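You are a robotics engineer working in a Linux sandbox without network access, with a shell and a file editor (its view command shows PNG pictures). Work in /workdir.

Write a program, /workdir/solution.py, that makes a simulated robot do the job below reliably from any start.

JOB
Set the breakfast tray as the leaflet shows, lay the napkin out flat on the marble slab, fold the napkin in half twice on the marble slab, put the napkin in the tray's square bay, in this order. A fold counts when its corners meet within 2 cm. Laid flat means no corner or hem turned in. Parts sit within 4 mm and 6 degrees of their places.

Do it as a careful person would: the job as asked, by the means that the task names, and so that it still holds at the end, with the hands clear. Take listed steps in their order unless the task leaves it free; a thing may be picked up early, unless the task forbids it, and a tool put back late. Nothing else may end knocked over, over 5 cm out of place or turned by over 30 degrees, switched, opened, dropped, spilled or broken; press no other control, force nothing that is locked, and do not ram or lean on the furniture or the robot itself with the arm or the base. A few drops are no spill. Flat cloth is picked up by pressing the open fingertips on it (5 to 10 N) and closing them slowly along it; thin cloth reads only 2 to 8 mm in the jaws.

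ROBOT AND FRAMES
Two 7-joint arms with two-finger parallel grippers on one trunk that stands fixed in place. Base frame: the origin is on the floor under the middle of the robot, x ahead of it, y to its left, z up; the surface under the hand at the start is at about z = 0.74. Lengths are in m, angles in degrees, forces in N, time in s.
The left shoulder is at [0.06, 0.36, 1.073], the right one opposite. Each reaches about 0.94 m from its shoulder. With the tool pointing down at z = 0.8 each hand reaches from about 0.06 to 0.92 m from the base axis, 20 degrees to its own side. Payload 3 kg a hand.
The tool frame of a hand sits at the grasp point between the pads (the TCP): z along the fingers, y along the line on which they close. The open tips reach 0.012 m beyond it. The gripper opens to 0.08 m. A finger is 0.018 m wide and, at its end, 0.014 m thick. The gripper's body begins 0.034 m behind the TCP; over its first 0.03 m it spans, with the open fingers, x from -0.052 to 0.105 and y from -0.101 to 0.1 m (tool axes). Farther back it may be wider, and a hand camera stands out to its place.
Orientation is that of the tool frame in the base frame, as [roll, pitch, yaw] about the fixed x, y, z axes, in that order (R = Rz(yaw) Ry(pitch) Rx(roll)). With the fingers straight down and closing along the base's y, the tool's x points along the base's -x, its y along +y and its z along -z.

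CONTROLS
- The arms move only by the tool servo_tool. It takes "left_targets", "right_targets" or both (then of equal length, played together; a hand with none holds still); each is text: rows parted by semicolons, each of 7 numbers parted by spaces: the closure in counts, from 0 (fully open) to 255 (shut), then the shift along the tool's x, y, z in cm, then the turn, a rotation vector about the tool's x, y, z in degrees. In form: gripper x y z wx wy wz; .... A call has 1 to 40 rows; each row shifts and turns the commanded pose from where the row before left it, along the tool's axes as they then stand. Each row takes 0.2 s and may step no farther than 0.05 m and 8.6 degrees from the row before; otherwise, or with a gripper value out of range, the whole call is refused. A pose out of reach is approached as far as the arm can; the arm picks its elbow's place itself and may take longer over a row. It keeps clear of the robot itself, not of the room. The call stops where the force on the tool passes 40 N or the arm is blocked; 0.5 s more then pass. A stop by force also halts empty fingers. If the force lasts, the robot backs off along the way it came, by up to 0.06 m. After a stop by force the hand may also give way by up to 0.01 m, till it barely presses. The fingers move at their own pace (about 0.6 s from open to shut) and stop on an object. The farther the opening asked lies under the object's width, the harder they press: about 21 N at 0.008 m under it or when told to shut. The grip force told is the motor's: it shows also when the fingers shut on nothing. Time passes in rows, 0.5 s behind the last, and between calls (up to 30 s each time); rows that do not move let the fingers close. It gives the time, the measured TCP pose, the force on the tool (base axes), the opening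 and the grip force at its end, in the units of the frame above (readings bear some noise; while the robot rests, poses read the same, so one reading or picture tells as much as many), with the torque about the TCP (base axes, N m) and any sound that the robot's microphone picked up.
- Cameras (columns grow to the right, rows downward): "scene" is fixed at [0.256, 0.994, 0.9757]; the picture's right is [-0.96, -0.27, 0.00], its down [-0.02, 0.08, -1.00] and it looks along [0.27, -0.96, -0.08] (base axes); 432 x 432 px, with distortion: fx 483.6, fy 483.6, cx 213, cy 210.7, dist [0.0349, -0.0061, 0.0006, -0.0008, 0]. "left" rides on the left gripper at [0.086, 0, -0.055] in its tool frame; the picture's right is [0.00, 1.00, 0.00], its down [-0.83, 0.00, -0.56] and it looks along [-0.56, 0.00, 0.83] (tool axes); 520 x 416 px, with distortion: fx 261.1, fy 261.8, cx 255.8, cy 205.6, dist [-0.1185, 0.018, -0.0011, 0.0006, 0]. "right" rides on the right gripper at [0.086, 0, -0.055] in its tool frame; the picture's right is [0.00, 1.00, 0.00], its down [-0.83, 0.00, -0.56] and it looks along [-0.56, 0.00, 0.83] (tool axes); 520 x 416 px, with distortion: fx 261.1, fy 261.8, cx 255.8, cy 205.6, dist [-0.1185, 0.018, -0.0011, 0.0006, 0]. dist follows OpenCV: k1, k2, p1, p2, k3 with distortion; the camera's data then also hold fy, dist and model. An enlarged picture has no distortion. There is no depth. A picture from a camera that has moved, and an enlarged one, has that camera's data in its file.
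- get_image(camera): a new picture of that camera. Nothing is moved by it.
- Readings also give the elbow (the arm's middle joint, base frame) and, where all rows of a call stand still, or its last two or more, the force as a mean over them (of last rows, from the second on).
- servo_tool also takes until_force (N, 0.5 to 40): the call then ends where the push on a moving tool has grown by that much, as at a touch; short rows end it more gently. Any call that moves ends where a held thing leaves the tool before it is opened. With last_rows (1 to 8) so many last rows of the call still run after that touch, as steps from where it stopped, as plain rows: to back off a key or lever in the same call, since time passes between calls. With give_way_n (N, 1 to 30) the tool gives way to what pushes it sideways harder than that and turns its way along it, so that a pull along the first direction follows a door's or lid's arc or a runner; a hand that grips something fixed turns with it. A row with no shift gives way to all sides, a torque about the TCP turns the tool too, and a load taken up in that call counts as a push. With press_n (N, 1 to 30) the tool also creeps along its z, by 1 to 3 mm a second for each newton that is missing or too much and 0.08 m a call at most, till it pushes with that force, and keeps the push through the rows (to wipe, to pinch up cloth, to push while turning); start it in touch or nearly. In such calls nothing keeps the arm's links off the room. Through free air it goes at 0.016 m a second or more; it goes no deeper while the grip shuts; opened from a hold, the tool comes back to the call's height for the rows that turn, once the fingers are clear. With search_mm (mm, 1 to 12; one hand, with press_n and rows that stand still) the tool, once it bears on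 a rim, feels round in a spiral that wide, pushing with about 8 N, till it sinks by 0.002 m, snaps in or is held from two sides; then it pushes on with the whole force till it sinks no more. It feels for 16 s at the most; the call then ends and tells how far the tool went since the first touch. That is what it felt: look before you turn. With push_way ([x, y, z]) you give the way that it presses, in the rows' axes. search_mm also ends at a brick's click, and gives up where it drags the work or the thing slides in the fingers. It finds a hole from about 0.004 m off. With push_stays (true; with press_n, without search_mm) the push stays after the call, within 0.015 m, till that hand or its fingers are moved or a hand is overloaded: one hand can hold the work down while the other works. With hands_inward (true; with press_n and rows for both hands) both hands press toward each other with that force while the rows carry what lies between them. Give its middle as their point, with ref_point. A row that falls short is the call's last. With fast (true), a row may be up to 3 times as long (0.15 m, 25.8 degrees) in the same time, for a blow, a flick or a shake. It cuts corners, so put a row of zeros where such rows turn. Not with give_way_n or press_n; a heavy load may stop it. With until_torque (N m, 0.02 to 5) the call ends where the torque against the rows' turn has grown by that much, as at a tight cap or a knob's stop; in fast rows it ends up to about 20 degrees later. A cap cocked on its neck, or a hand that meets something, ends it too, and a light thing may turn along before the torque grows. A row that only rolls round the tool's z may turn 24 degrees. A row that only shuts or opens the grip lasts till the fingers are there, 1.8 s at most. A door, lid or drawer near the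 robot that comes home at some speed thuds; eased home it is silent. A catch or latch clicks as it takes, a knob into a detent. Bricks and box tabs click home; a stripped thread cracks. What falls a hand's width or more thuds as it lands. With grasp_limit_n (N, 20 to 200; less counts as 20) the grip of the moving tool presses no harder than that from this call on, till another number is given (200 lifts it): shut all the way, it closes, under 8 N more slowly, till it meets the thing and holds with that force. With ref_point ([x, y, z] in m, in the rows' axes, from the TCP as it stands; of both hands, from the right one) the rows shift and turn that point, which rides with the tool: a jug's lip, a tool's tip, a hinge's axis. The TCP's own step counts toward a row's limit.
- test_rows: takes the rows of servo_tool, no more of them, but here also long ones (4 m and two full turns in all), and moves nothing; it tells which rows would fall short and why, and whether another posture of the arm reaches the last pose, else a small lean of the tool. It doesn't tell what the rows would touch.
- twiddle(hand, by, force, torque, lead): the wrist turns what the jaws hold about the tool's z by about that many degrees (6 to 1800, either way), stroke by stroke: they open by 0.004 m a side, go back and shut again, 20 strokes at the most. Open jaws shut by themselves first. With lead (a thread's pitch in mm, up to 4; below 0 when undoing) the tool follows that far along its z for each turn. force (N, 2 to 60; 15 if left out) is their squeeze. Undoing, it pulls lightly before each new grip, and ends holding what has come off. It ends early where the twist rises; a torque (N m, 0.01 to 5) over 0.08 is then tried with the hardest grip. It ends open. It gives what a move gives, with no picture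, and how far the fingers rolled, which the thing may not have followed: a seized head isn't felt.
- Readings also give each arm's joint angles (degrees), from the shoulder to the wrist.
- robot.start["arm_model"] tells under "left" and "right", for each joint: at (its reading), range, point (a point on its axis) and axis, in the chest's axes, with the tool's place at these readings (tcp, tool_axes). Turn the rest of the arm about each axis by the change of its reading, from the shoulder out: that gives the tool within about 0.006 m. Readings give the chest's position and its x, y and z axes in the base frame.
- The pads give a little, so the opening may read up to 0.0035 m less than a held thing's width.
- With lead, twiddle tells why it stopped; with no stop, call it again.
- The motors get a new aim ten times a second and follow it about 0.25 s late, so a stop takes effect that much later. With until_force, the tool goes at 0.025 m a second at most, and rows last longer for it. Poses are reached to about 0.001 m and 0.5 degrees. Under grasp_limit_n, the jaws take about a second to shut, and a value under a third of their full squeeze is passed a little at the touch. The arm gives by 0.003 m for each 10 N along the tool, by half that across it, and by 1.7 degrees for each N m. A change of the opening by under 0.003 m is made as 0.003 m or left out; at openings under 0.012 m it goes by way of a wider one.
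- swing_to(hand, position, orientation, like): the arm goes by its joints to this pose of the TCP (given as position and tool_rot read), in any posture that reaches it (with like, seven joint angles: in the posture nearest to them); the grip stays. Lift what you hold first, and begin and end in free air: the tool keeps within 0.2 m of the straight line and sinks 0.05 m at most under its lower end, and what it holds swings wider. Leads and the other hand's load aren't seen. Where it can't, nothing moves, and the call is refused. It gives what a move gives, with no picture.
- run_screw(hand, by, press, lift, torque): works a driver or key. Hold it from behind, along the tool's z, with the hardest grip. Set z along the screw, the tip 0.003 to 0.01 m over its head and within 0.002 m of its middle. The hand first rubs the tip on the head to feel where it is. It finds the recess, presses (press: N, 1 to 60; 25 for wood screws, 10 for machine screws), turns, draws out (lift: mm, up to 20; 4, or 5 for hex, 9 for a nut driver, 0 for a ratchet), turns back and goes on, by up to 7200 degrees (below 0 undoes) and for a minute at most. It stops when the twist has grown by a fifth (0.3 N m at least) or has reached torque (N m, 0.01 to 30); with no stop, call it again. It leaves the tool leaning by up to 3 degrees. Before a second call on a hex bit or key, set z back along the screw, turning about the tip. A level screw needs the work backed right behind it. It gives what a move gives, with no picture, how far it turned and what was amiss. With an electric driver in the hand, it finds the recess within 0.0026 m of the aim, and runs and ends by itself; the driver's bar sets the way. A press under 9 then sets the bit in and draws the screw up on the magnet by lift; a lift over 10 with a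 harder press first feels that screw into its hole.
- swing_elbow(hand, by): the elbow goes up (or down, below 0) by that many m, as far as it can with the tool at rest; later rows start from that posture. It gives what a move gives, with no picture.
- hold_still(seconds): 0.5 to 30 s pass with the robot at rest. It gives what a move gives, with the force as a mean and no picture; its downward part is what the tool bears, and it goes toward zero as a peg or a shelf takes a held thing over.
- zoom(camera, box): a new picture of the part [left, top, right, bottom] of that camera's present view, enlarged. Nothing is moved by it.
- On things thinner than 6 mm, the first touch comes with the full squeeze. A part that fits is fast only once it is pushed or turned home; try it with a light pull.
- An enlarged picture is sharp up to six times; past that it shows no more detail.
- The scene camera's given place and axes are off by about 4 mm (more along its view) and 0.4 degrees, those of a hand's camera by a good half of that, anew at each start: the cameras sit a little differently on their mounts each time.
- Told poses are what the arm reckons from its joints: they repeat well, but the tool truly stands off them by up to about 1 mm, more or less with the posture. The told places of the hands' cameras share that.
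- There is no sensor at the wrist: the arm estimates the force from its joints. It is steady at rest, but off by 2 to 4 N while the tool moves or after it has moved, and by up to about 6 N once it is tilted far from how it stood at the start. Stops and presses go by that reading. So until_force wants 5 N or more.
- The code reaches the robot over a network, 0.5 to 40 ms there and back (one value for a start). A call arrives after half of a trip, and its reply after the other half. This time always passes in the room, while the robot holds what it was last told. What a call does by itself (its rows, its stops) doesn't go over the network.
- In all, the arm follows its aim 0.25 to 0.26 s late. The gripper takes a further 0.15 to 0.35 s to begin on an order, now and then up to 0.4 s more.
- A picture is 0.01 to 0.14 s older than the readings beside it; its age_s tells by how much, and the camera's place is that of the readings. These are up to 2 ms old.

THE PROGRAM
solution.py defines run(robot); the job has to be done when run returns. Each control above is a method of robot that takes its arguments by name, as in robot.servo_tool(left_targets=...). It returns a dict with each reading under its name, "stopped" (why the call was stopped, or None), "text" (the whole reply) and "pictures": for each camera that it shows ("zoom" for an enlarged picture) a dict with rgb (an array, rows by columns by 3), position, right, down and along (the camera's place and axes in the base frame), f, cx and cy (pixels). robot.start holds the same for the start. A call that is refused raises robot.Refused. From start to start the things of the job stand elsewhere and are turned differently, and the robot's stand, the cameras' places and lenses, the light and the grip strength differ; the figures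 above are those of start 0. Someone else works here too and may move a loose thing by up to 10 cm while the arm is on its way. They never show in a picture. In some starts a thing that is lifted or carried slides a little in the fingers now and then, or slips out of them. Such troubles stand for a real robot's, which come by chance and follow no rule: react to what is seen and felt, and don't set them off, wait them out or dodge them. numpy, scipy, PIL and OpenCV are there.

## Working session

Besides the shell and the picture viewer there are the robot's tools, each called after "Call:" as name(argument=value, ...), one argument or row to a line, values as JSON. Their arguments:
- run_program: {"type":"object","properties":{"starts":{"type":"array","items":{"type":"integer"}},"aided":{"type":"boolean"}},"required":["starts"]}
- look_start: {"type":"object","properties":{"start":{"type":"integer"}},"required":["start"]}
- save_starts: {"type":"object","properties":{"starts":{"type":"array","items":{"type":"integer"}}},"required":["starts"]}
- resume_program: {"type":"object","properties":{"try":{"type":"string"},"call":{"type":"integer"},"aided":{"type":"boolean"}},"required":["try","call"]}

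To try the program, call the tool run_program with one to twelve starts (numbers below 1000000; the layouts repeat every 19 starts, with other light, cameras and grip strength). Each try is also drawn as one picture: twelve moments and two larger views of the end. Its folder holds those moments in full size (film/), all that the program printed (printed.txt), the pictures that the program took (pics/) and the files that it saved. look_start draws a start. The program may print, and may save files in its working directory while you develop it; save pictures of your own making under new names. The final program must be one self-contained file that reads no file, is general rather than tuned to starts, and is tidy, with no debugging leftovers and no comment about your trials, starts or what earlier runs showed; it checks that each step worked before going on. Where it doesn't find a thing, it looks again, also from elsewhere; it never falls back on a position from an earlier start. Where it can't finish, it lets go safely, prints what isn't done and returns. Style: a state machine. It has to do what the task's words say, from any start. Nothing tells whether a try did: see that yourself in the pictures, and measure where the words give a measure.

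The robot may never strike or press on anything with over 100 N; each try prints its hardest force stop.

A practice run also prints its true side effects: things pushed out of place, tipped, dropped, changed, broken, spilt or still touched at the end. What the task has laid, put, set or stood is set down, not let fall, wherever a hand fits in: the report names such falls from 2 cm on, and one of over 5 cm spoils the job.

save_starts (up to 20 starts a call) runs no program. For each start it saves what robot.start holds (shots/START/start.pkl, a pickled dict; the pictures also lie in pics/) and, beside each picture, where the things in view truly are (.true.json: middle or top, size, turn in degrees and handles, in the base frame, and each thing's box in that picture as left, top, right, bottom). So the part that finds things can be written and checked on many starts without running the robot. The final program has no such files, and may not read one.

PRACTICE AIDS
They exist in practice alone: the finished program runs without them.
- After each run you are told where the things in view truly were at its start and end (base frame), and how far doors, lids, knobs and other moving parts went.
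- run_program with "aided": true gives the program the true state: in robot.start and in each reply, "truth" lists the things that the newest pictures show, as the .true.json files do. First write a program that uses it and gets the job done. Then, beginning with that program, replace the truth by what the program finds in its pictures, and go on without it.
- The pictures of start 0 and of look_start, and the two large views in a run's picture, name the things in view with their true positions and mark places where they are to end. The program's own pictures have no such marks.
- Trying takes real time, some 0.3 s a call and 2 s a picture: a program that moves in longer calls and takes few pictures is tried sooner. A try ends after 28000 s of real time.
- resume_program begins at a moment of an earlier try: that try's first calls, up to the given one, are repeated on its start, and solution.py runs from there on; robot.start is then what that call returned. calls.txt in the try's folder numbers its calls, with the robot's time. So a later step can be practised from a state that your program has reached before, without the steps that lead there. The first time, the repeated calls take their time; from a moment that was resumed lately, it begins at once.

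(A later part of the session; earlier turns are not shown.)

```bash
cd /workdir && cat src/70_napkin.py src/90_job.py dev/x_util.py dev/h.py dev/build.py
```

```text
# ---------------------------------------------------------------- handling the napkin

TOUCH = TABLE + TIP
HOVER = TABLE + 0.09
JAWS = 0.04
DIAGONAL, FIRST_HEM, SECOND_HEM = (0.01, 0.01, 45), (0.012, 0.007, 0), (0.007, 0.012, 90)


def pinch_pose(frame, way, yaw, pitch=0.0):
    """The pose, near that yaw, that closes on a place of the cloth; the way gives it, and the inward line, in the frame."""
    inward = frame[2] + way[2]
    return pose(to_world(frame, way[:2]), TOUCH, yaw + wrap(inward + 90 - yaw, 180), pitch)


def adjacent(a, b):
    return sum(a.kind) % 2 != sum(b.kind) % 2


def hem_toward(corner, place):
    """The bearing of that hem of the corner which points more toward the place, and the turn from the diagonal to the other."""
    x, y = to_frame(corner.frame, place[:2])
    return (corner.frame[2], 45) if x > y else (corner.frame[2] + 90, -45)


class NapkinHandler:
    """Spreads, folds and stows the napkin."""

    def __init__(self, cell):
        self.cell, self.arms, self.room = cell, cell.arms, cell.room

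    # looking

    def overview(self, hand):
        """An enlarged picture of the slab from above."""
        self.arms.set_opening(hand, OPEN)
        for distance, slant in ((0.45, 14), (0.45, 22), (0.42, 30)):
            if self.cell.travel(hand, viewpoint(self.room.on_slab(0.01), distance, 0, slant)):
                return self.arms.zoom(hand, lift(to_world(self.room.slab, rectangle((-0.03, 0), (0.42, 0.47))), TABLE))
        raise Trouble("no view of the slab")

    def corners(self, view):
        corners = find_corners(view, self.room.on_slab(-0.24, -0.24), self.room.on_slab(0.18, 0.3))
        note(view, corners[:5])  #dev
        return corners

    # the fingers

    def hover(self, hand, frame, ways, yaw):
        """Takes the hand over the cloth in the first way that has room. Gives that way and the hand's pitch."""
        self.arms.set_opening(hand, JAWS)
        for way, turn, pitch in itertools.product(ways, (0, -180, 180), (0, -15, 15)):
            p = pinch_pose(frame, way, yaw + turn, pitch)
            if (arm_strain(hand, p) < 1 and self.room.clearance(shifted(p, dz=0.007), hand_points(JAWS)) > 0.005
                    and self.cell.travel(hand, at_height(p, HOVER))):
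                return way, pitch
        raise Trouble(f"the {hand} hand cannot get at the napkin")

    def pinch(self, poses):
        """Presses the open fingertips of one hand or both on the cloth, closes them along it and lifts it a little."""
        arms = self.arms
        if arms.move_both({hand: [at_height(p, p[2] + 0.03)] for hand, p in poses.items()}, settle=2):
            raise Trouble("something is in the way of the fingers")
        arms.move_both({hand: [shifted(p, dz=-0.008)] for hand, p in poses.items()}, step=0.004, until_force=5)
        arms.grip(poses, JAWS, JAWS, 0.014, 0, 0, 0, press_n=7)
        arms.aim.update({hand: arms.measured(hand) for hand in poses})
        print("  PINCH", *[(hand, p, arms.aim[hand][2], arms.opening(hand)) for hand, p in poses.items()])  #dev
        arms.move_both({hand: [shifted(p, dz=0.025)] for hand, p in poses.items()}, step=0.01, settle=1)
        print("    width", *[arms.opening(hand) for hand in poses])  #dev
        return all(arms.opening(hand) > 0.0001 for hand in poses)

    def take_corner(self, hand, corner, ways, yaw):
        way, pitch = self.hover(hand, corner.frame, ways, yaw)
        for _ in range(3):
            view = self.arms.look(hand)
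            corner = fit_corner(view, corner, 0.018, 12)
            note(view, [corner])  #dev
            if corner.score < 0.55:
                break
            if self.pinch({hand: pinch_pose(corner.frame, way, self.arms.aim[hand][3], pitch)}):
                return corner
            self.arms.set_opening(hand, JAWS)
            self.arms.move(hand, at_height(self.arms.aim[hand], HOVER), settle=2)
        raise Trouble("the corner was not caught")

    def carry(self, paths, **options):
        stopped = self.arms.move_both(paths, **options)
        print("  carry", *[(self.arms.measured(h)[:4], self.arms.opening(h)) for h in paths], stopped or "")  #dev
        if stopped or any(self.arms.opening(hand) < 0.0001 for hand in paths):
            raise Trouble(f"the napkin was not carried ({stopped or 'it slipped'})")

    def let_go(self, wipes):
        """Opens the fingers and strokes the cloth that they held flat, each hand by its own shift."""
        arms = self.arms
        for hand in wipes:
            arms.set_opening(hand, 0.022)
        arms.move_both({hand: [arms.aim[hand]] for hand in wipes}, settle=3)
        ends = {hand: shifted(arms.aim[hand], *wipe) for hand, wipe in wipes.items()}
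        arms.move_both({hand: [end] for hand, end in ends.items()}, step=0.008)
        arms.move_both({hand: [at_height(end, HOVER)] for hand, end in ends.items()}, step=0.02)

    # laying it flat

    def take_for_hanging(self, hand, corner, other_place):
        """Takes a corner so that the jaws come to stand square to the hem when that hangs between the hands."""
        hem, turn = hem_toward(corner, other_place)
        hanging = -90 * SIDE[hand]
        ideal = hanging - turn - wrap(hanging - hem)
        self.take_corner(hand, corner, (DIAGONAL, FIRST_HEM, SECOND_HEM), ideal)
        print("  twist", hand, self.arms.aim[hand][3] - ideal)  #dev

    def draw_out(self, hand):
        """Lifts the napkin by the held corner and lays it out toward the hand's own side."""
        room, s, yaw = self.room, SIDE[hand], self.arms.aim[hand][3]
        places = ((-0.14, 0.45), (-0.04, 0.28), (0.16, 0.08), (0.2, 0.06))
        path = [pose(room.on_slab(-0.06, s * y), TABLE + z, -45 * s) for y, z in places]
        self.carry({hand: [pose(self.arms.aim[hand][:2], TABLE + 0.2, yaw), *path]}, step=0.03, settle=2)

    def spread(self, corners):
        arms, room = self.arms, self.room
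        if not corners or corners[0].score < 0.6:
            raise Trouble("no corner of the napkin shows")
        first = corners[0]
        second = next((c for c in corners if c.score > 0.8 and adjacent(c, first) and norm((c.frame - first.frame)[:2]) > 0.17), None)
        if second:
            left, right = sorted((first, second), key=lambda c: -c.frame[1])
            self.take_for_hanging("right", right, left.frame)
            self.take_for_hanging("left", left, right.frame)
        else:
            hand = "left" if first.frame[1] > room.slab[1] - 0.03 else "right"
            self.cell.park(OTHER[hand])
            self.take_corner(hand, first, (DIAGONAL, FIRST_HEM, SECOND_HEM), -90 * SIDE[hand])
            self.draw_out(hand)
            second = next((c for c in self.corners(self.overview(OTHER[hand])) if c.score > 0.7 and adjacent(c, first)), None)
            if not second:
                raise Trouble("no second corner shows")
            self.take_for_hanging(OTHER[hand], second, arms.aim[hand])
        self.lay_down(self.stretch())

    def abreast(self, x, z, half, yaw=-90, pitch=0, y=0.0):
        """The poses of both hands, side by side over the slab; the yaw is the left one's."""
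        return {hand: pose(self.room.on_slab(x, y + SIDE[hand] * half), TABLE + z, SIDE[hand] * yaw, pitch) for hand in HANDS}

    @staticmethod
    def paths(*stages):
        return {hand: [stage[hand] for stage in stages] for hand in stages[0]}

    def stretch(self):
        """Lifts the two held corners and draws the hem between them taut. Gives half its length."""
        arms = self.arms
        raised = {hand: at_height(arms.aim[hand], TABLE + 0.14) for hand in HANDS}
        self.carry(self.paths(raised, self.abreast(-0.1, 0.38, 0.11)), step=0.03, settle=2)
        arms.move_both(self.paths(self.abreast(-0.1, 0.38, 0.17)), step=0.006, until_force=5)
        span = norm(arms.measured("left")[:3] - arms.measured("right")[:3])
        snap(arms.robot, "taut %.3f" % span)  #dev
        return span / 2 - 0.004

    def lay_down(self, half):
        """Draws the hanging napkin over the table's edge and along the slab."""
        room = self.room
        foot = min(to_frame(room.slab, to_world(room.leaflet, [[0, -0.2], [0, 0.2]]))[:, 0])
        end, y = min(0.125, foot - 0.022), 0.02
        self.carry(self.paths(self.abreast(-0.24, 0.35, half, y=y), self.abreast(-0.24, 0.25, half, y=y),
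                              self.abreast(-0.05, 0.07, half, -45, y=y), self.abreast(end - 0.04, 0.035, half, 0, -15, y)), step=0.025)
        self.carry(self.paths(self.abreast(end, 0.016, half, 0, -15, y)), step=0.01, settle=1)
        snap(self.arms.robot, "laid")  #dev
        self.let_go({hand: (0, 0.035 * SIDE[hand]) for hand in HANDS})
# ---------------------------------------------------------------- the job

class Job:
    def __init__(self, robot):
        self.cell = Cell(robot)
        self.arms, self.room = self.cell.arms, self.cell.room
        self.setter = TraySetter(self.cell)

    def find_slab(self):
        arms, room = self.arms, self.room
        arms.move_both({hand: [at_height(arms.aim[hand], 1.08), Cell.parking(hand)] for hand in HANDS})
        arms.move("right", viewpoint((0.56, -0.1), 0.5, 0, 16), settle=2)
        views = [arms.look("right")]
        room.slab, score = fit_outline(views, slab_edges(), np.array([0.57, 0.0, 0.0]), 0.2, 6)
        room.tray, tray_score = fit_outline(views, tray_edges(0.015), np.append(room.on_slab(0, -0.35), 0), 0.12, 30)
        arms.move("right", viewpoint(room.on_slab(0.02, 0), 0.45, 10, 30), settle=2)
        views.append(arms.look("right"))
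        room.leaflet, leaflet_score = fit_outline(views, leaflet_edges(), np.append(room.on_slab(0.16, 0), 0), 0.14, 15)
        print("slab", room.slab, score, room.tray, tray_score, room.leaflet, leaflet_score)  #dev
        room.chart()
        grid = to_world(room.slab * [1, 1, 0], make_grid((-0.2, -0.22), (0.12, 0.22), 0.001))
        for hand in ("right", "left"):
            s = -SIDE[hand]
            vs = self.cell.views(hand, (-0.05, 0, 0.4, 20 * s, 8), (-0.05, 0, 0.3, 100 * s, 25), (-0.08, 0, 0.36, 170 * s, 10),
                                 (-0.02, 0, 0.27, 60 * s, 15))
            arms.correction[hand] = calibrate(vs, grid)
            arms.white[hand] = marble_tint(vs, grid[::4, ::4])
            print("calib", hand, len(vs), arms.correction[hand], arms.white[hand])  #dev
            if hand == "right":
                for v in views:
                    v.correct(arms.correction[hand])
                room.slab = fit_outline(views, slab_edges(), room.slab, 0.012, 1)[0]
                room.tray = fit_outline(views, tray_edges(0.008), room.tray, 0.012, 2)[0]
                room.leaflet = fit_outline(views, leaflet_edges(), room.leaflet, 0.012, 2)[0]
                g = to_world(room.slab, make_grid((-0.24, -0.26), (0.2, 0.26), 0.002))
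                tones, seen = vs[0].tones_at(lift(g, TABLE))
                red = (redness(tones) > 0.15) & seen & ~room.under_leaflet(g)
                red = cv2.morphologyEx(red.astype(np.uint8), cv2.MORPH_CLOSE, cv2.getStructuringElement(cv2.MORPH_ELLIPSE, (17, 17)))
                labels, n = ndimage.label(red)
                room.napkin = g[ndimage.binary_fill_holes(labels == 1 + np.argmax(np.bincount(labels.ravel())[1:]))]
                room.chart()


def run(robot):
    job = Job(robot)
    job.find_slab()
    setter = job.setter
    setter.survey()
    for attempt in range(14):
        name = next((n for n in ORDER if n not in setter.seated), None)
        print(name, job.arms.reading["clock"])  #dev
        try:
            if name is None:
                setter.check_tray()
                if len(setter.seated) == len(ORDER):
                    break
                setter.survey()
                continue
            setter.set_part(name)
        except Trouble as trouble:
            print("TROUBLE", trouble)
            if setter.held and setter.holds(*setter.held[:2]):
                setter.put_aside()
            setter.held = None
            setter.check_tray()
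            setter.survey()
    job.room.chart()
    job.cell.park("right")
    print("END", job.arms.reading["clock"], setter.seated)
def fingers(n, hand, tag):
    a = n.arms; t = a.measured(hand)
    note(a.zoom(hand, t[:3] + box_points((-.01, .01), (-.03, .03), (-.01, .03)) @ axes(t).T), (), tag)
def by_place(cs):
    cs = [c for c in cs if c.score > .62][:4]; m = np.mean([c.frame[:2] for c in cs], 0)
    return {('F' if c.frame[0] > m[0] else 'N') + ('L' if c.frame[1] > m[1] else 'R'): c for c in cs}
def truth(robot, hand):
    r = robot.get_image(camera=hand)
    return next((np.array(t['own_corners']) for t in r.get('truth', []) if t['name'] == 'napkin'), None)
def gaps(T):
    D = T[:, None] - T[None]; return 'GAP xy %.1f 3d %.1f z %.1f' % (norm(D[..., :2]).max() * 1000, norm(D).max() * 1000, np.ptp(T[:, 2]) * 1000)
def slide(n, hand, p, q, w=.07, F=4):
    a = n.arms; a.set_opening(hand, w)
    n.cell.travel(hand, at_height(p, HOVER)); a.move(hand, at_height(p, TOUCH + .025), settle=1)
    a.move(hand, at_height(p, TOUCH - 0.008), step=0.004, until_force=5)
    st = a.move(hand, at_height(q, a.aim[hand][2]), step=.008, turn=4, press_n=F, settle=1); a.aim[hand] = a.measured(hand)
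    print('slide', st, a.aim[hand], a.force(hand))
    a.move(hand, at_height(a.aim[hand], HOVER), step=.02)
BASES = [{'name': '015_start5', 'slab': [0.6447, -0.062, 0.0], 'tray': [0.6367, -0.4055, 0.0], 'leaflet': [0.8147, -0.0407, -0.0096], 'left': [[0.0004, 0.0001, -0.0032, 0.002, 0.0022, 0.0043, -0.0004, -0.0004, 0.0], [0.1075, 0.095]], 'right': [[0.001, 0.0009, -0.0024, 0.0001, 0.0019, -0.0075, -0.0011, -0.0008, -0.0003], [0.0904, 0.1111]], 'cam': [-1.0323, -2.5075, 2.0927]}, {'name': '015_start6', 'slab': [0.6393, -0.0107, 0.3005], 'tray': [0.634, -0.3578, 0.6011], 'leaflet': [0.8322, 0.049, -0.0697], 'left': [[0.0002, -0.0018, -0.0056, -0.0007, -0.001, 0.003, -0.0002, 0.0006, 0.0002], [0.0896, 0.1131]], 'right': [[-0.002, 0.0021, 0.0028, -0.0064, 0.0036, 0.0028, -0.0002, 0.0012, -0.0002], [0.1704, 0.1563]], 'cam': [0.1967, 0.7942, 2.0574]}, {'name': '016_start14', 'slab': [0.5451, -0.0648, 0.0], 'tray': [0.5363, -0.408, 0.0], 'leaflet': [0.7175, 0.0196, 5.0152], 'left': [[0.0004, -0.0003, -0.0035, 0.0012, 0.0034, 0.0122, 0.0, 0.0007, 0.0002], [0.1252, 0.1542]], 'right': [[0.0015, 0.0002, -0.0014, 0.0001, 0.0036, -0.0068, 0.0, 0.0013, -0.0003], [0.1298, 0.1588]], 'cam': [0.1689, 0.9631, 1.2353]}, {'name': '015_start4', 'slab': [0.5468, 0.0888, 0.3005], 'tray': [0.5413, -0.2584, 0.3005], 'leaflet': [0.6927, 0.0952, -1.4449], 'left': [[0.001, 0.0003, -0.002, 0.0023, 0.0022, -0.0084, -0.0003, -0.0004, -0.0001], [0.1063, 0.1405]], 'right': [[0.0004, -0.0018, 0.0012, 0.0001, -0.0019, -0.001, -0.0007, -0.0004, -0.0003], [0.1014, 0.1329]], 'cam': [-0.0067, 1.087, 1.5154]}, {'name': '015_start12', 'slab': [0.6412, -0.0604, 0.3005], 'tray': [0.6334, -0.4024, 0.0], 'leaflet': [0.8163, -0.0551, -4.5944], 'left': [[0.0021, 0.0007, -0.0009, 0.0023, 0.0018, 0.0025, 0.0004, -0.0005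, 0.0001], [0.1192, 0.1276]], 'right': [[0.001, 0.0017, -0.0029, -0.0043, 0.0027, -0.0033, 0.0006, -0.0012, -0.0001], [0.1388, 0.1407]], 'cam': [0.0118, 0.71, 2.2512]}, {'name': '015_start13', 'slab': [0.5451, -0.0577, 0.0], 'tray': [0.538, -0.404, 0.3005], 'leaflet': [0.7167, -0.0489, 0.0], 'left': [[0.0008, -0.0016, 0.0031, -0.0012, -0.0003, -0.0011, -0.0003, -0.0003, -0.0], [0.1196, 0.1339]], 'right': [[-0.001, -0.0002, 0.0023, 0.002, -0.001, -0.005, -0.0011, -0.0004, -0.0002], [0.1362, 0.119]], 'cam': [-1.0906, -2.4385, 2.2146]}]
def harness(robot):
    if 'left_position' not in robot.start or 'left_joint angles' not in robot.start:
        robot.start = robot.hold_still(seconds=0.5)
    cell = Cell(robot); a, r = cell.arms, cell.room
    for h in HANDS:
        if a.reading[h + '_gripper_force'] > 5: a.closure[h] = 255
    _SC['p'] = p = robot.get_image(camera='scene')['pictures']['scene']
    e = min(BASES, key=lambda e: norm(np.subtract(e['cam'], p['position'])))
    r.slab, r.tray, r.leaflet = (np.array(e[k]) for k in ('slab', 'tray', 'leaflet')); _SC['S'] = r.slab
    for h in HANDS: a.correction[h], a.white[h] = map(np.array, e[h])
    for n, (x, y, _) in WELLS.items(): r.parts[n] = (lift(to_world(r.tray, [x, y]), TRAY_FLOOR), UP)
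    r.chart(); print('BASE', e['name'], r.slab, r.leaflet)
    return cell, NapkinHandler(cell)
import glob,sys,re
parts=[open(f).read().rstrip()+'\n' for f in sorted(glob.glob('/workdir/src/*.py'))]
src='\n\n'.join(parts)
if 'final' in sys.argv:
    src=''.join(l for l in src.splitlines(True) if not l.rstrip().endswith('#dev'))
else:
    for extra in sys.argv[1:]: src+='\n\n'+open(extra).read()
    src+='\n\n'+open('/workdir/dev/devlog.py').read()
compile(src,'solution.py','exec')
open('/workdir/solution.py','w').write(src)
print(len(src.splitlines()),'lines')
```

```bash
cd /workdir && cat src/50_tray.py
```

```text
# ---------------------------------------------------------------- setting the tray

ORDER = ("egg cup", "egg", "honey pot", "beaker", "butter pot", "salt shaker", "pepper shaker")
GRIP_HEIGHT = {"egg cup": 0.04, "egg": 0.032, "honey pot": 0.039, "beaker": 0.052, "butter pot": 0.029,
               "salt shaker": 0.044, "pepper shaker": 0.044}
CUP_FLOOR = 0.028
ON_REST = 0.005
FOUND = 0.2
Plan = collections.namedtuple("Plan", "hand take opening put target")


class TraySetter:
    """Finds the parts, hands them across the slab where need be and seats them in the tray."""

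    SURVEYS = (("left", (-0.08, 0.32, 0.36, 0, 26), (0.16, 0.33, 0.36, 0, 30), (0.0, 0.33, 0.38, 65, 28)),
               ("left", (0.2, 0.33, 0.26, 25, 35), (0.0, 0.33, 0.28, -70, 30), (-0.14, 0.3, 0.26, -110, 30),
                (-0.04, 0.05, 0.36, -30, 28)),
               ("right", (-0.04, 0.0, 0.38, 20, 28), (0.0, -0.3, 0.34, 0, 28), (0.08, -0.2, 0.3, 50, 30)))

    def __init__(self, cell):
        self.cell, self.arms, self.room = cell, cell.arms, cell.room
        self.seated = []
        self.held = None

    def seat_of(self, name):
        if name == "egg":
            return self.seat_of("egg cup") + UP * CUP_FLOOR
        return lift(to_world(self.room.tray, WELLS[name][:2]), TRAY_FLOOR)

    # looking

    def places(self, name):
        """The places at which the part may stand."""
        room = self.room
        spots = to_world(room.slab, make_grid((-0.22, -0.48), (0.38, 0.5), 0.003)).reshape(-1, 2)
        spots = spots[~room.under_leaflet(spots)]
        for other, (foot, _) in room.parts.items():
            if other != name and {name, other} != {"egg", "egg rest"}:
                spots = spots[norm(spots - foot[:2]) > SHAPES[other].radius + SHAPES[name].radius - 0.008]
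        on_tray = np.all(np.abs(to_frame(room.tray, spots)) < TRAY / 2, -1)
        feet = lift(spots, np.where(on_tray, TRAY_FLOOR, TABLE))
        if name == "egg" and "egg rest" in room.parts:
            feet[norm(spots - room.parts["egg rest"][0][:2]) < 0.01, 2] = TABLE + ON_REST
        return feet

    def survey(self):
        """Finds every part that is not yet seated, looking on from elsewhere while one is missing."""
        room, views = self.room, []
        wanted = [name for name in SHAPES if name not in self.seated]
        for hand, *spots in self.SURVEYS:
            room.chart()
            views += self.cell.views(hand, *spots)
            for name in wanted:
                room.parts.pop(name, None)
            found = {name: SHAPES[name].find(views, self.places(name)) for name in wanted}
            while found:
                name = max(found, key=lambda n: found[n][1])
                foot, score = found.pop(name)
                print("  survey", name, foot, round(score, 2))  #dev
                if score > (0.13 if name == "egg rest" else FOUND):
                    room.parts[name] = (foot, UP)
                    found.update({other: SHAPES[other].find(views, self.places(other)) for other in found
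                                  if norm(found[other][0] - foot) < SHAPES[other].radius + SHAPES[name].radius})
            if all(name in room.parts for name in ORDER):
                return

    def fit_tray(self, views, shift, turn, held=()):
        """Finds the tray anew, and takes the seated parts along with it."""
        room = self.room
        bodies = [SHAPES[name].body(*room.parts[name]) for name in self.seated] if shift < 0.01 else []
        edges = tray_edges(0.003 if shift < 0.01 else 0.008, self.seated)
        views = [view.behind([*bodies, *held]) for view in views]
        frame, score = fit_outline(views, edges, room.tray, shift, turn, 0.0002)
        showing = outline_score(views, edges, frame[None], 0.0015)[1][0]
        print("  tray", frame, round(score, 2), round(showing, 2))  #dev
        if score < 0.45 * showing:
            raise Trouble("the tray is not where it was")
        room.tray = room.tray + (frame - room.tray) * showing ** 2
        for name in self.seated:
            room.parts[name] = (self.seat_of(name), UP)

    def check_tray(self):
        """Looks the tray over and keeps as seated only those parts that stand in their seats."""
        self.room.chart()
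        x, y = to_frame(self.room.slab, to_world(self.room.tray, (0.1, 0)))
        views = self.cell.views("right", (x - 0.06, y, 0.36, 0, 15))
        self.fit_tray(views, 0.11, 15)
        self.room.chart()
        x, y = to_frame(self.room.slab, to_world(self.room.tray, (0.1, 0)))
        doubtful = list(self.seated)
        for way in ((0.24, 0, 28), (0.24, 70, 20), (0.24, -50, 25)):
            for view in self.cell.views("right", (x, y, *way)) if doubtful else ():
                self.fit_tray([view], 0.006, 1)
                doubtful = [name for name in doubtful if not self.confirm(name, view, 0.52)]
        if "egg" in self.seated and "egg" not in doubtful:
            doubtful = [name for name in doubtful if name != "egg cup"]
        self.seated = [name for name in self.seated if name not in doubtful]

    @staticmethod
    def in_hand(name, view, grip):
        """The foot and axis of the held part in the tool frame: as they were, unless the view shows it slid."""
        shape, tool, best = SHAPES[name], view.tool, np.zeros(3)

        def fit(trials, reach):
            pivots = Rotation.from_rotvec(np.outer(trials[:, 2], [0, 1, 0]), degrees=True)
            feet, ups = pivots.apply(grip[0]) + trials[:, [0, 2, 1]] * [1, 0, 1], pivots.apply(grip[1])
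            return shape.score([view], tool[:3] + feet @ axes(tool).T, ups @ axes(tool).T, reach, False), feet, ups

        unmoved = fit(frames_around(best, (0.001, 0.002, 0), (0.0005, 0.0005, 1)), 0.0006)[0].max()
        for step in (0.003, 0.0015, 0.0006):
            steps = step * np.array([1, 1, 1500])
            trials = frames_around(best, 3 * steps, steps)
            scores, feet, ups = fit(trials, step)
            pick = np.argmax(scores - 8 * norm(trials[:, :2]) - 0.003 * np.abs(trials[:, 2]))
            best = trials[pick]
        print("  in hand", name, best * [1000, 1000, 1], round(scores[pick], 2), round(unmoved, 2))  #dev
        return (feet[pick], ups[pick]) if scores[pick] > unmoved + 0.12 else grip

    # planning

    def stances(self, hand, name, foot, pitch, opening, lean=0):
        """The poses in which the hand can hold the part at that place, with their worth, the best first.

        With a lean along its closing line, the hand also stands off that way, to get into a corner.
        """
        skin, found = hand_points(opening), []
        for yaw in range(-210, 211, 15):
            aside = np.sign(lean) * unit(yaw + 90)
            centre = foot[:2] + aside * (opening / 2 - SHAPES[name].radius - 0.004)
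            p = pose(centre, foot[2] + GRIP_HEIGHT[name], yaw, pitch, abs(lean) * aside)
            strain = arm_strain(hand, p)
            clearance = self.room.clearance(p, skin) if wrist_allows(hand, p) and strain < 1 else 0
            if clearance:
                twist = abs(yaw - bearing(p[:2] - SHOULDER[hand]) + 20 * SIDE[hand])
                found.append((np.log(clearance / 0.022) - twist / 300 - (abs(pitch) + 2 * abs(lean)) / 40 - 1.2 * strain, p))
        return sorted(found, key=lambda item: -item[0])

    def plan(self, hand, name, targets, least=-9.0, cramped=False):
        """How the hand can take the part and set it down at one of the targets, or None."""
        foot, width = self.room.parts[name][0], 2 * SHAPES[name].radius
        self.room.chart(without=[name, "egg cup", "egg rest"] if name == "egg" else [name])
        opening, options = OPEN if cramped else width + 0.018, []
        for pitch in (0, 12, 24, 36, -12, -24):
            takes = [stance for lean in ((-15, -7, 7, 15) if cramped else (0,))
                     for stance in self.stances(hand, name, foot, pitch, opening, lean)[:3]]
            for rank, target in enumerate(targets if takes else ()):
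                for put_worth, put in self.stances(hand, name, target, pitch, width + 0.01)[:3]:
                    options += [(worth + put_worth - 0.1 * rank - abs(put[3] - take[3]) / 600,
                                 Plan(hand, take, opening, put, target)) for worth, take in takes]
        options = sorted((option for option in options if option[0] > least), key=lambda option: -option[0])
        if options:
            self.cell.park(OTHER[hand])
        for worth, plan in options[:16]:
            path = [shifted(plan.take, dz=0.1), plan.take, shifted(plan.take, dz=0.05), shifted(plan.put, dz=0.05), plan.put]
            if self.arms.reaches({hand: path}):
                print("  plan", hand, name, round(worth, 2), plan.take, plan.put, cramped)  #dev
                return plan
        return None

    def relay_spots(self, name, start):
        """Free places that both hands reach, those nearest to the part's way from there first."""
        room = self.room
        room.chart(without=[name])
        spots = to_world(room.slab, make_grid((-0.17, -0.18), (0.12, 0.34), 0.02)).reshape(-1, 2)
        free = ndimage.distance_transform_edt(room.relief[0.003] <= TABLE + 0.001)[room.cells(spots)] * room.CELL
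        spread = np.array([norm(spots - SHOULDER[hand]) for hand in HANDS])
        cost = 12 * np.maximum(0.075 - free, 0) + 6 * np.maximum(np.abs(spread - 0.54) - 0.14, 0).sum(0)
        cost += 0.5 * (norm(spots - start[:2]) + norm(spots - room.tray[:2]))
        chosen = []
        for i in np.argsort(cost):
            if free[i] > SHAPES[name].radius + 0.015 and all(norm(spots[i] - c[:2]) > 0.05 for c in chosen):
                chosen.append(lift(spots[i], TABLE))
        return chosen[:4]

    # handling

    def holds(self, hand, name):
        return -0.013 < self.arms.opening(hand) - 2 * SHAPES[name].radius < 0.004

    def take(self, name, plan):
        """Grips the part where a close look shows it. Gives its foot and axis in the tool frame."""
        arms, shape, hand, take = self.arms, SHAPES[name], plan.hand, plan.take
        foot = self.room.parts[name][0]
        self.room.chart()
        arms.set_opening(hand, plan.opening)
        hover = at_height(take, foot[2] + shape.height + 0.04)
        if not self.cell.travel(hand, hover):
            raise Trouble(f"the {hand} hand has no way to the {name}")
        view = arms.look(hand)
        keep(f"hover{next(COUNT)}_{name}", view)  #dev
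        seen, score = shape.find_close(view, foot)
        print("  hover", name, seen, (seen - foot) * 1000, round(score, 2))  #dev
        if score < 0.52:
            raise Trouble(f"the {name} is not where it was")
        take = shifted(take, *(seen - foot))
        if arms.move(hand, at_height(take, hover[2]), take, step=0.006, settle=1, until_force=8):
            raise Trouble(f"the fingers met something on their way down to the {name}")
        arms.home_in(hand, take)
        view = arms.look(hand)
        keep(f"down{next(COUNT)}_{name}", view)  #dev
        score = shape.score([view], shape.refine([view], seen)[None], UP, 0.0012, coloured=False)[0]
        print("  down", name, (shape.refine([view], seen) - seen) * 1000, round(score, 2))  #dev
        if score < 0.35:
            raise Trouble(f"the {name} is not between the fingers")
        arms.grip([hand], 2 * shape.radius - 0.014, grasp_limit_n=20 if name == "egg" else 200)
        print("  grip", arms.opening(hand), arms.reading[hand + "_gripper_force"])  #dev
        if not self.holds(hand, name):
            raise Trouble(f"the fingers did not close on the {name}")
        del self.room.parts[name]
        tool = arms.measured(hand)
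        grip = (seen - tool[:3]) @ axes(tool) * [1, 0, 1], UP @ axes(tool)
        self.held = hand, name, grip
        return grip

    def carry(self, hand, name, grip, goal):
        """Carries the part low over the table, so that it could not fall far."""
        shape, (foot, axis) = SHAPES[name], grip
        skin = np.concatenate([hand_points(2 * shape.radius), shape.body(foot, axis), [foot]])
        self.room.chart()
        if not self.cell.travel(hand, goal, skin, TABLE + GRIP_HEIGHT[name] + 0.011):
            raise Trouble(f"the {hand} hand has no way on with the {name}")
        if not self.holds(hand, name):
            raise Trouble(f"the {name} slipped out")

    @staticmethod
    def upright_at(put, grip, target):
        """The pose, near the planned one, that has the held part upright on the target."""
        foot, axis = grip
        p = pose(put, 0, put[3], np.degrees(np.arctan2(axis[0], -axis[2])))
        return shifted(p, *(target - p[:3] - axes(p) @ foot))

    def let_go(self, hand, name):
        arms = self.arms
        arms.grip([hand], 2 * SHAPES[name].radius + 0.01)
        self.held = None
        rise = SHAPES[name].height - GRIP_HEIGHT[name] + 0.04
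        arms.move(hand, shifted(arms.aim[hand], dz=rise), step=0.015, settle=2)

    def lower(self, hand, goal):
        """Sets the held part down. Tells how far above the goal it came to rest."""
        arms = self.arms
        near = shifted(goal, dz=min(0.013, arms.aim[hand][2] - goal[2]))
        if not arms.move(hand, near, step=0.005, until_force=6):
            arms.move(hand, shifted(goal, dz=-0.002), step=0.002, until_force=5)
        print("  lower", (arms.measured(hand) - goal) * [1000, 1000, 1000, 1, 1, 1], arms.force(hand), arms.reading["stopped"])  #dev
        return arms.measured(hand)[2] - goal[2]

    def put_on_table(self, hand, name, grip, put, target):
        self.carry(hand, name, grip, self.upright_at(put, grip, target + 0.012 * UP))
        view = self.arms.look(hand)
        keep(f"held{next(COUNT)}_{name}", view)  #dev
        grip = self.in_hand(name, view, grip)
        self.lower(hand, self.upright_at(put, grip, target))
        self.let_go(hand, name)
        self.room.parts[name] = (target, UP)

    def put_in_seat(self, name, grip, put, offsets):
        """Lines the part up over its seat by eye and lowers it in. False where it stays on the rim."""
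        arms, hand = self.arms, "right"
        above = UP * (0.026 if name == "egg" else 0.018)
        self.carry(hand, name, grip, self.upright_at(put, grip, self.seat_of(name) + above))
        for offset in offsets:
            view = arms.look(hand)
            keep(f"seat{next(COUNT)}_{name}", view)  #dev
            if not self.holds(hand, name):
                raise Trouble(f"the {name} slipped out")
            self.in_hand(name, view, grip)  #dev
            self.fit_tray([view], 0.006, 1, [view.tool[:3] + SHAPES[name].body(*grip) @ axes(view.tool).T])
            goal = self.upright_at(put, grip, self.seat_of(name) + lift(offset, 0))
            arms.home_in(hand, shifted(goal, *above), 0.0003)
            if self.lower(hand, goal) < 0.0045 and self.holds(hand, name):
                self.let_go(hand, name)
                return True
            arms.move(hand, shifted(goal, *above), step=0.01, settle=2)
        return False

    def put_aside(self):
        """Stands what a hand still holds on a free place nearby."""
        hand, name, grip = self.held
        now = self.arms.aim[hand]
        pitch = np.degrees(np.arctan2(grip[1][0], -grip[1][2]))
        spots = self.relay_spots(name, now)
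        if hand == "right":
            spots.insert(0, lift(to_world(self.room.tray, BAY), TRAY_FLOOR))
        self.room.chart()
        for spot in sorted(spots, key=lambda s: norm(s - now[:3])):
            for _, put in self.stances(hand, name, spot, pitch, OPEN)[:4]:
                if self.arms.reaches({hand: [shifted(put, dz=0.05), put]}):
                    self.put_on_table(hand, name, grip, put, spot)
                    return
        raise Trouble(f"there is no place to put the {name} aside")

    def confirm(self, name, view, least=0.62):
        """Whether the view shows the part upright in its seat."""
        seat = self.seat_of(name)
        others = [SHAPES[other].body(*self.room.parts[other]) for other in self.seated
                  if norm(self.seat_of(other)[:2] - view.position[:2]) < norm(seat[:2] - view.position[:2]) - 0.02]
        foot, score = SHAPES[name].find_close(view.behind(others, seat[2] + (0.019 if name == "egg" else 0.011)), seat)
        print("  confirm", name, (foot - seat) * 1000, round(score, 2))  #dev
        return norm(foot - seat) < 0.005 and score > least

    def seat(self, name, plan, offsets):
        if not self.put_in_seat(name, self.take(name, plan), plan.put, offsets):
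            return False
        self.room.parts[name] = (self.seat_of(name), UP)
        view = self.arms.look("right")
        keep(f"done{next(COUNT)}_{name}", view)  #dev
        if not self.confirm(name, view):
            raise Trouble(f"the {name} is not seated")
        self.seated.append(name)
        return True

    def set_part(self, name):
        """Brings the part to its seat. One that stays on the rim is stood aside and gripped afresh."""
        if name not in self.room.parts:
            raise Trouble(f"the {name} is nowhere to be seen")
        plan = self.plan("right", name, [self.seat_of(name)], least=-2.5)
        foot = self.room.parts[name][0]
        if not plan:
            spots = self.relay_spots(name, foot)
            hand = "left" if to_frame(self.room.slab, foot)[1] > 0.05 else "right"
            relay = (self.plan(hand, name, spots, least=-3.2) or self.plan(hand, name, spots, cramped=True)
                     or self.plan(hand, name, spots))
            if relay:
                self.put_on_table(hand, name, self.take(name, relay), relay.put, relay.target)
        for offsets in (np.zeros((1, 2)), np.vstack([(0, 0), 0.0017 * unit(np.array([0, 180, 60, 240, 120, 300]))])):
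            plan = plan or self.plan("right", name, [self.seat_of(name)])
            if not plan:
                raise Trouble(f"no hand can get at the {name}")
            if self.seat(name, plan, offsets):
                return
            self.put_aside()
            plan = None
        raise Trouble(f"the {name} does not go into its seat")
```

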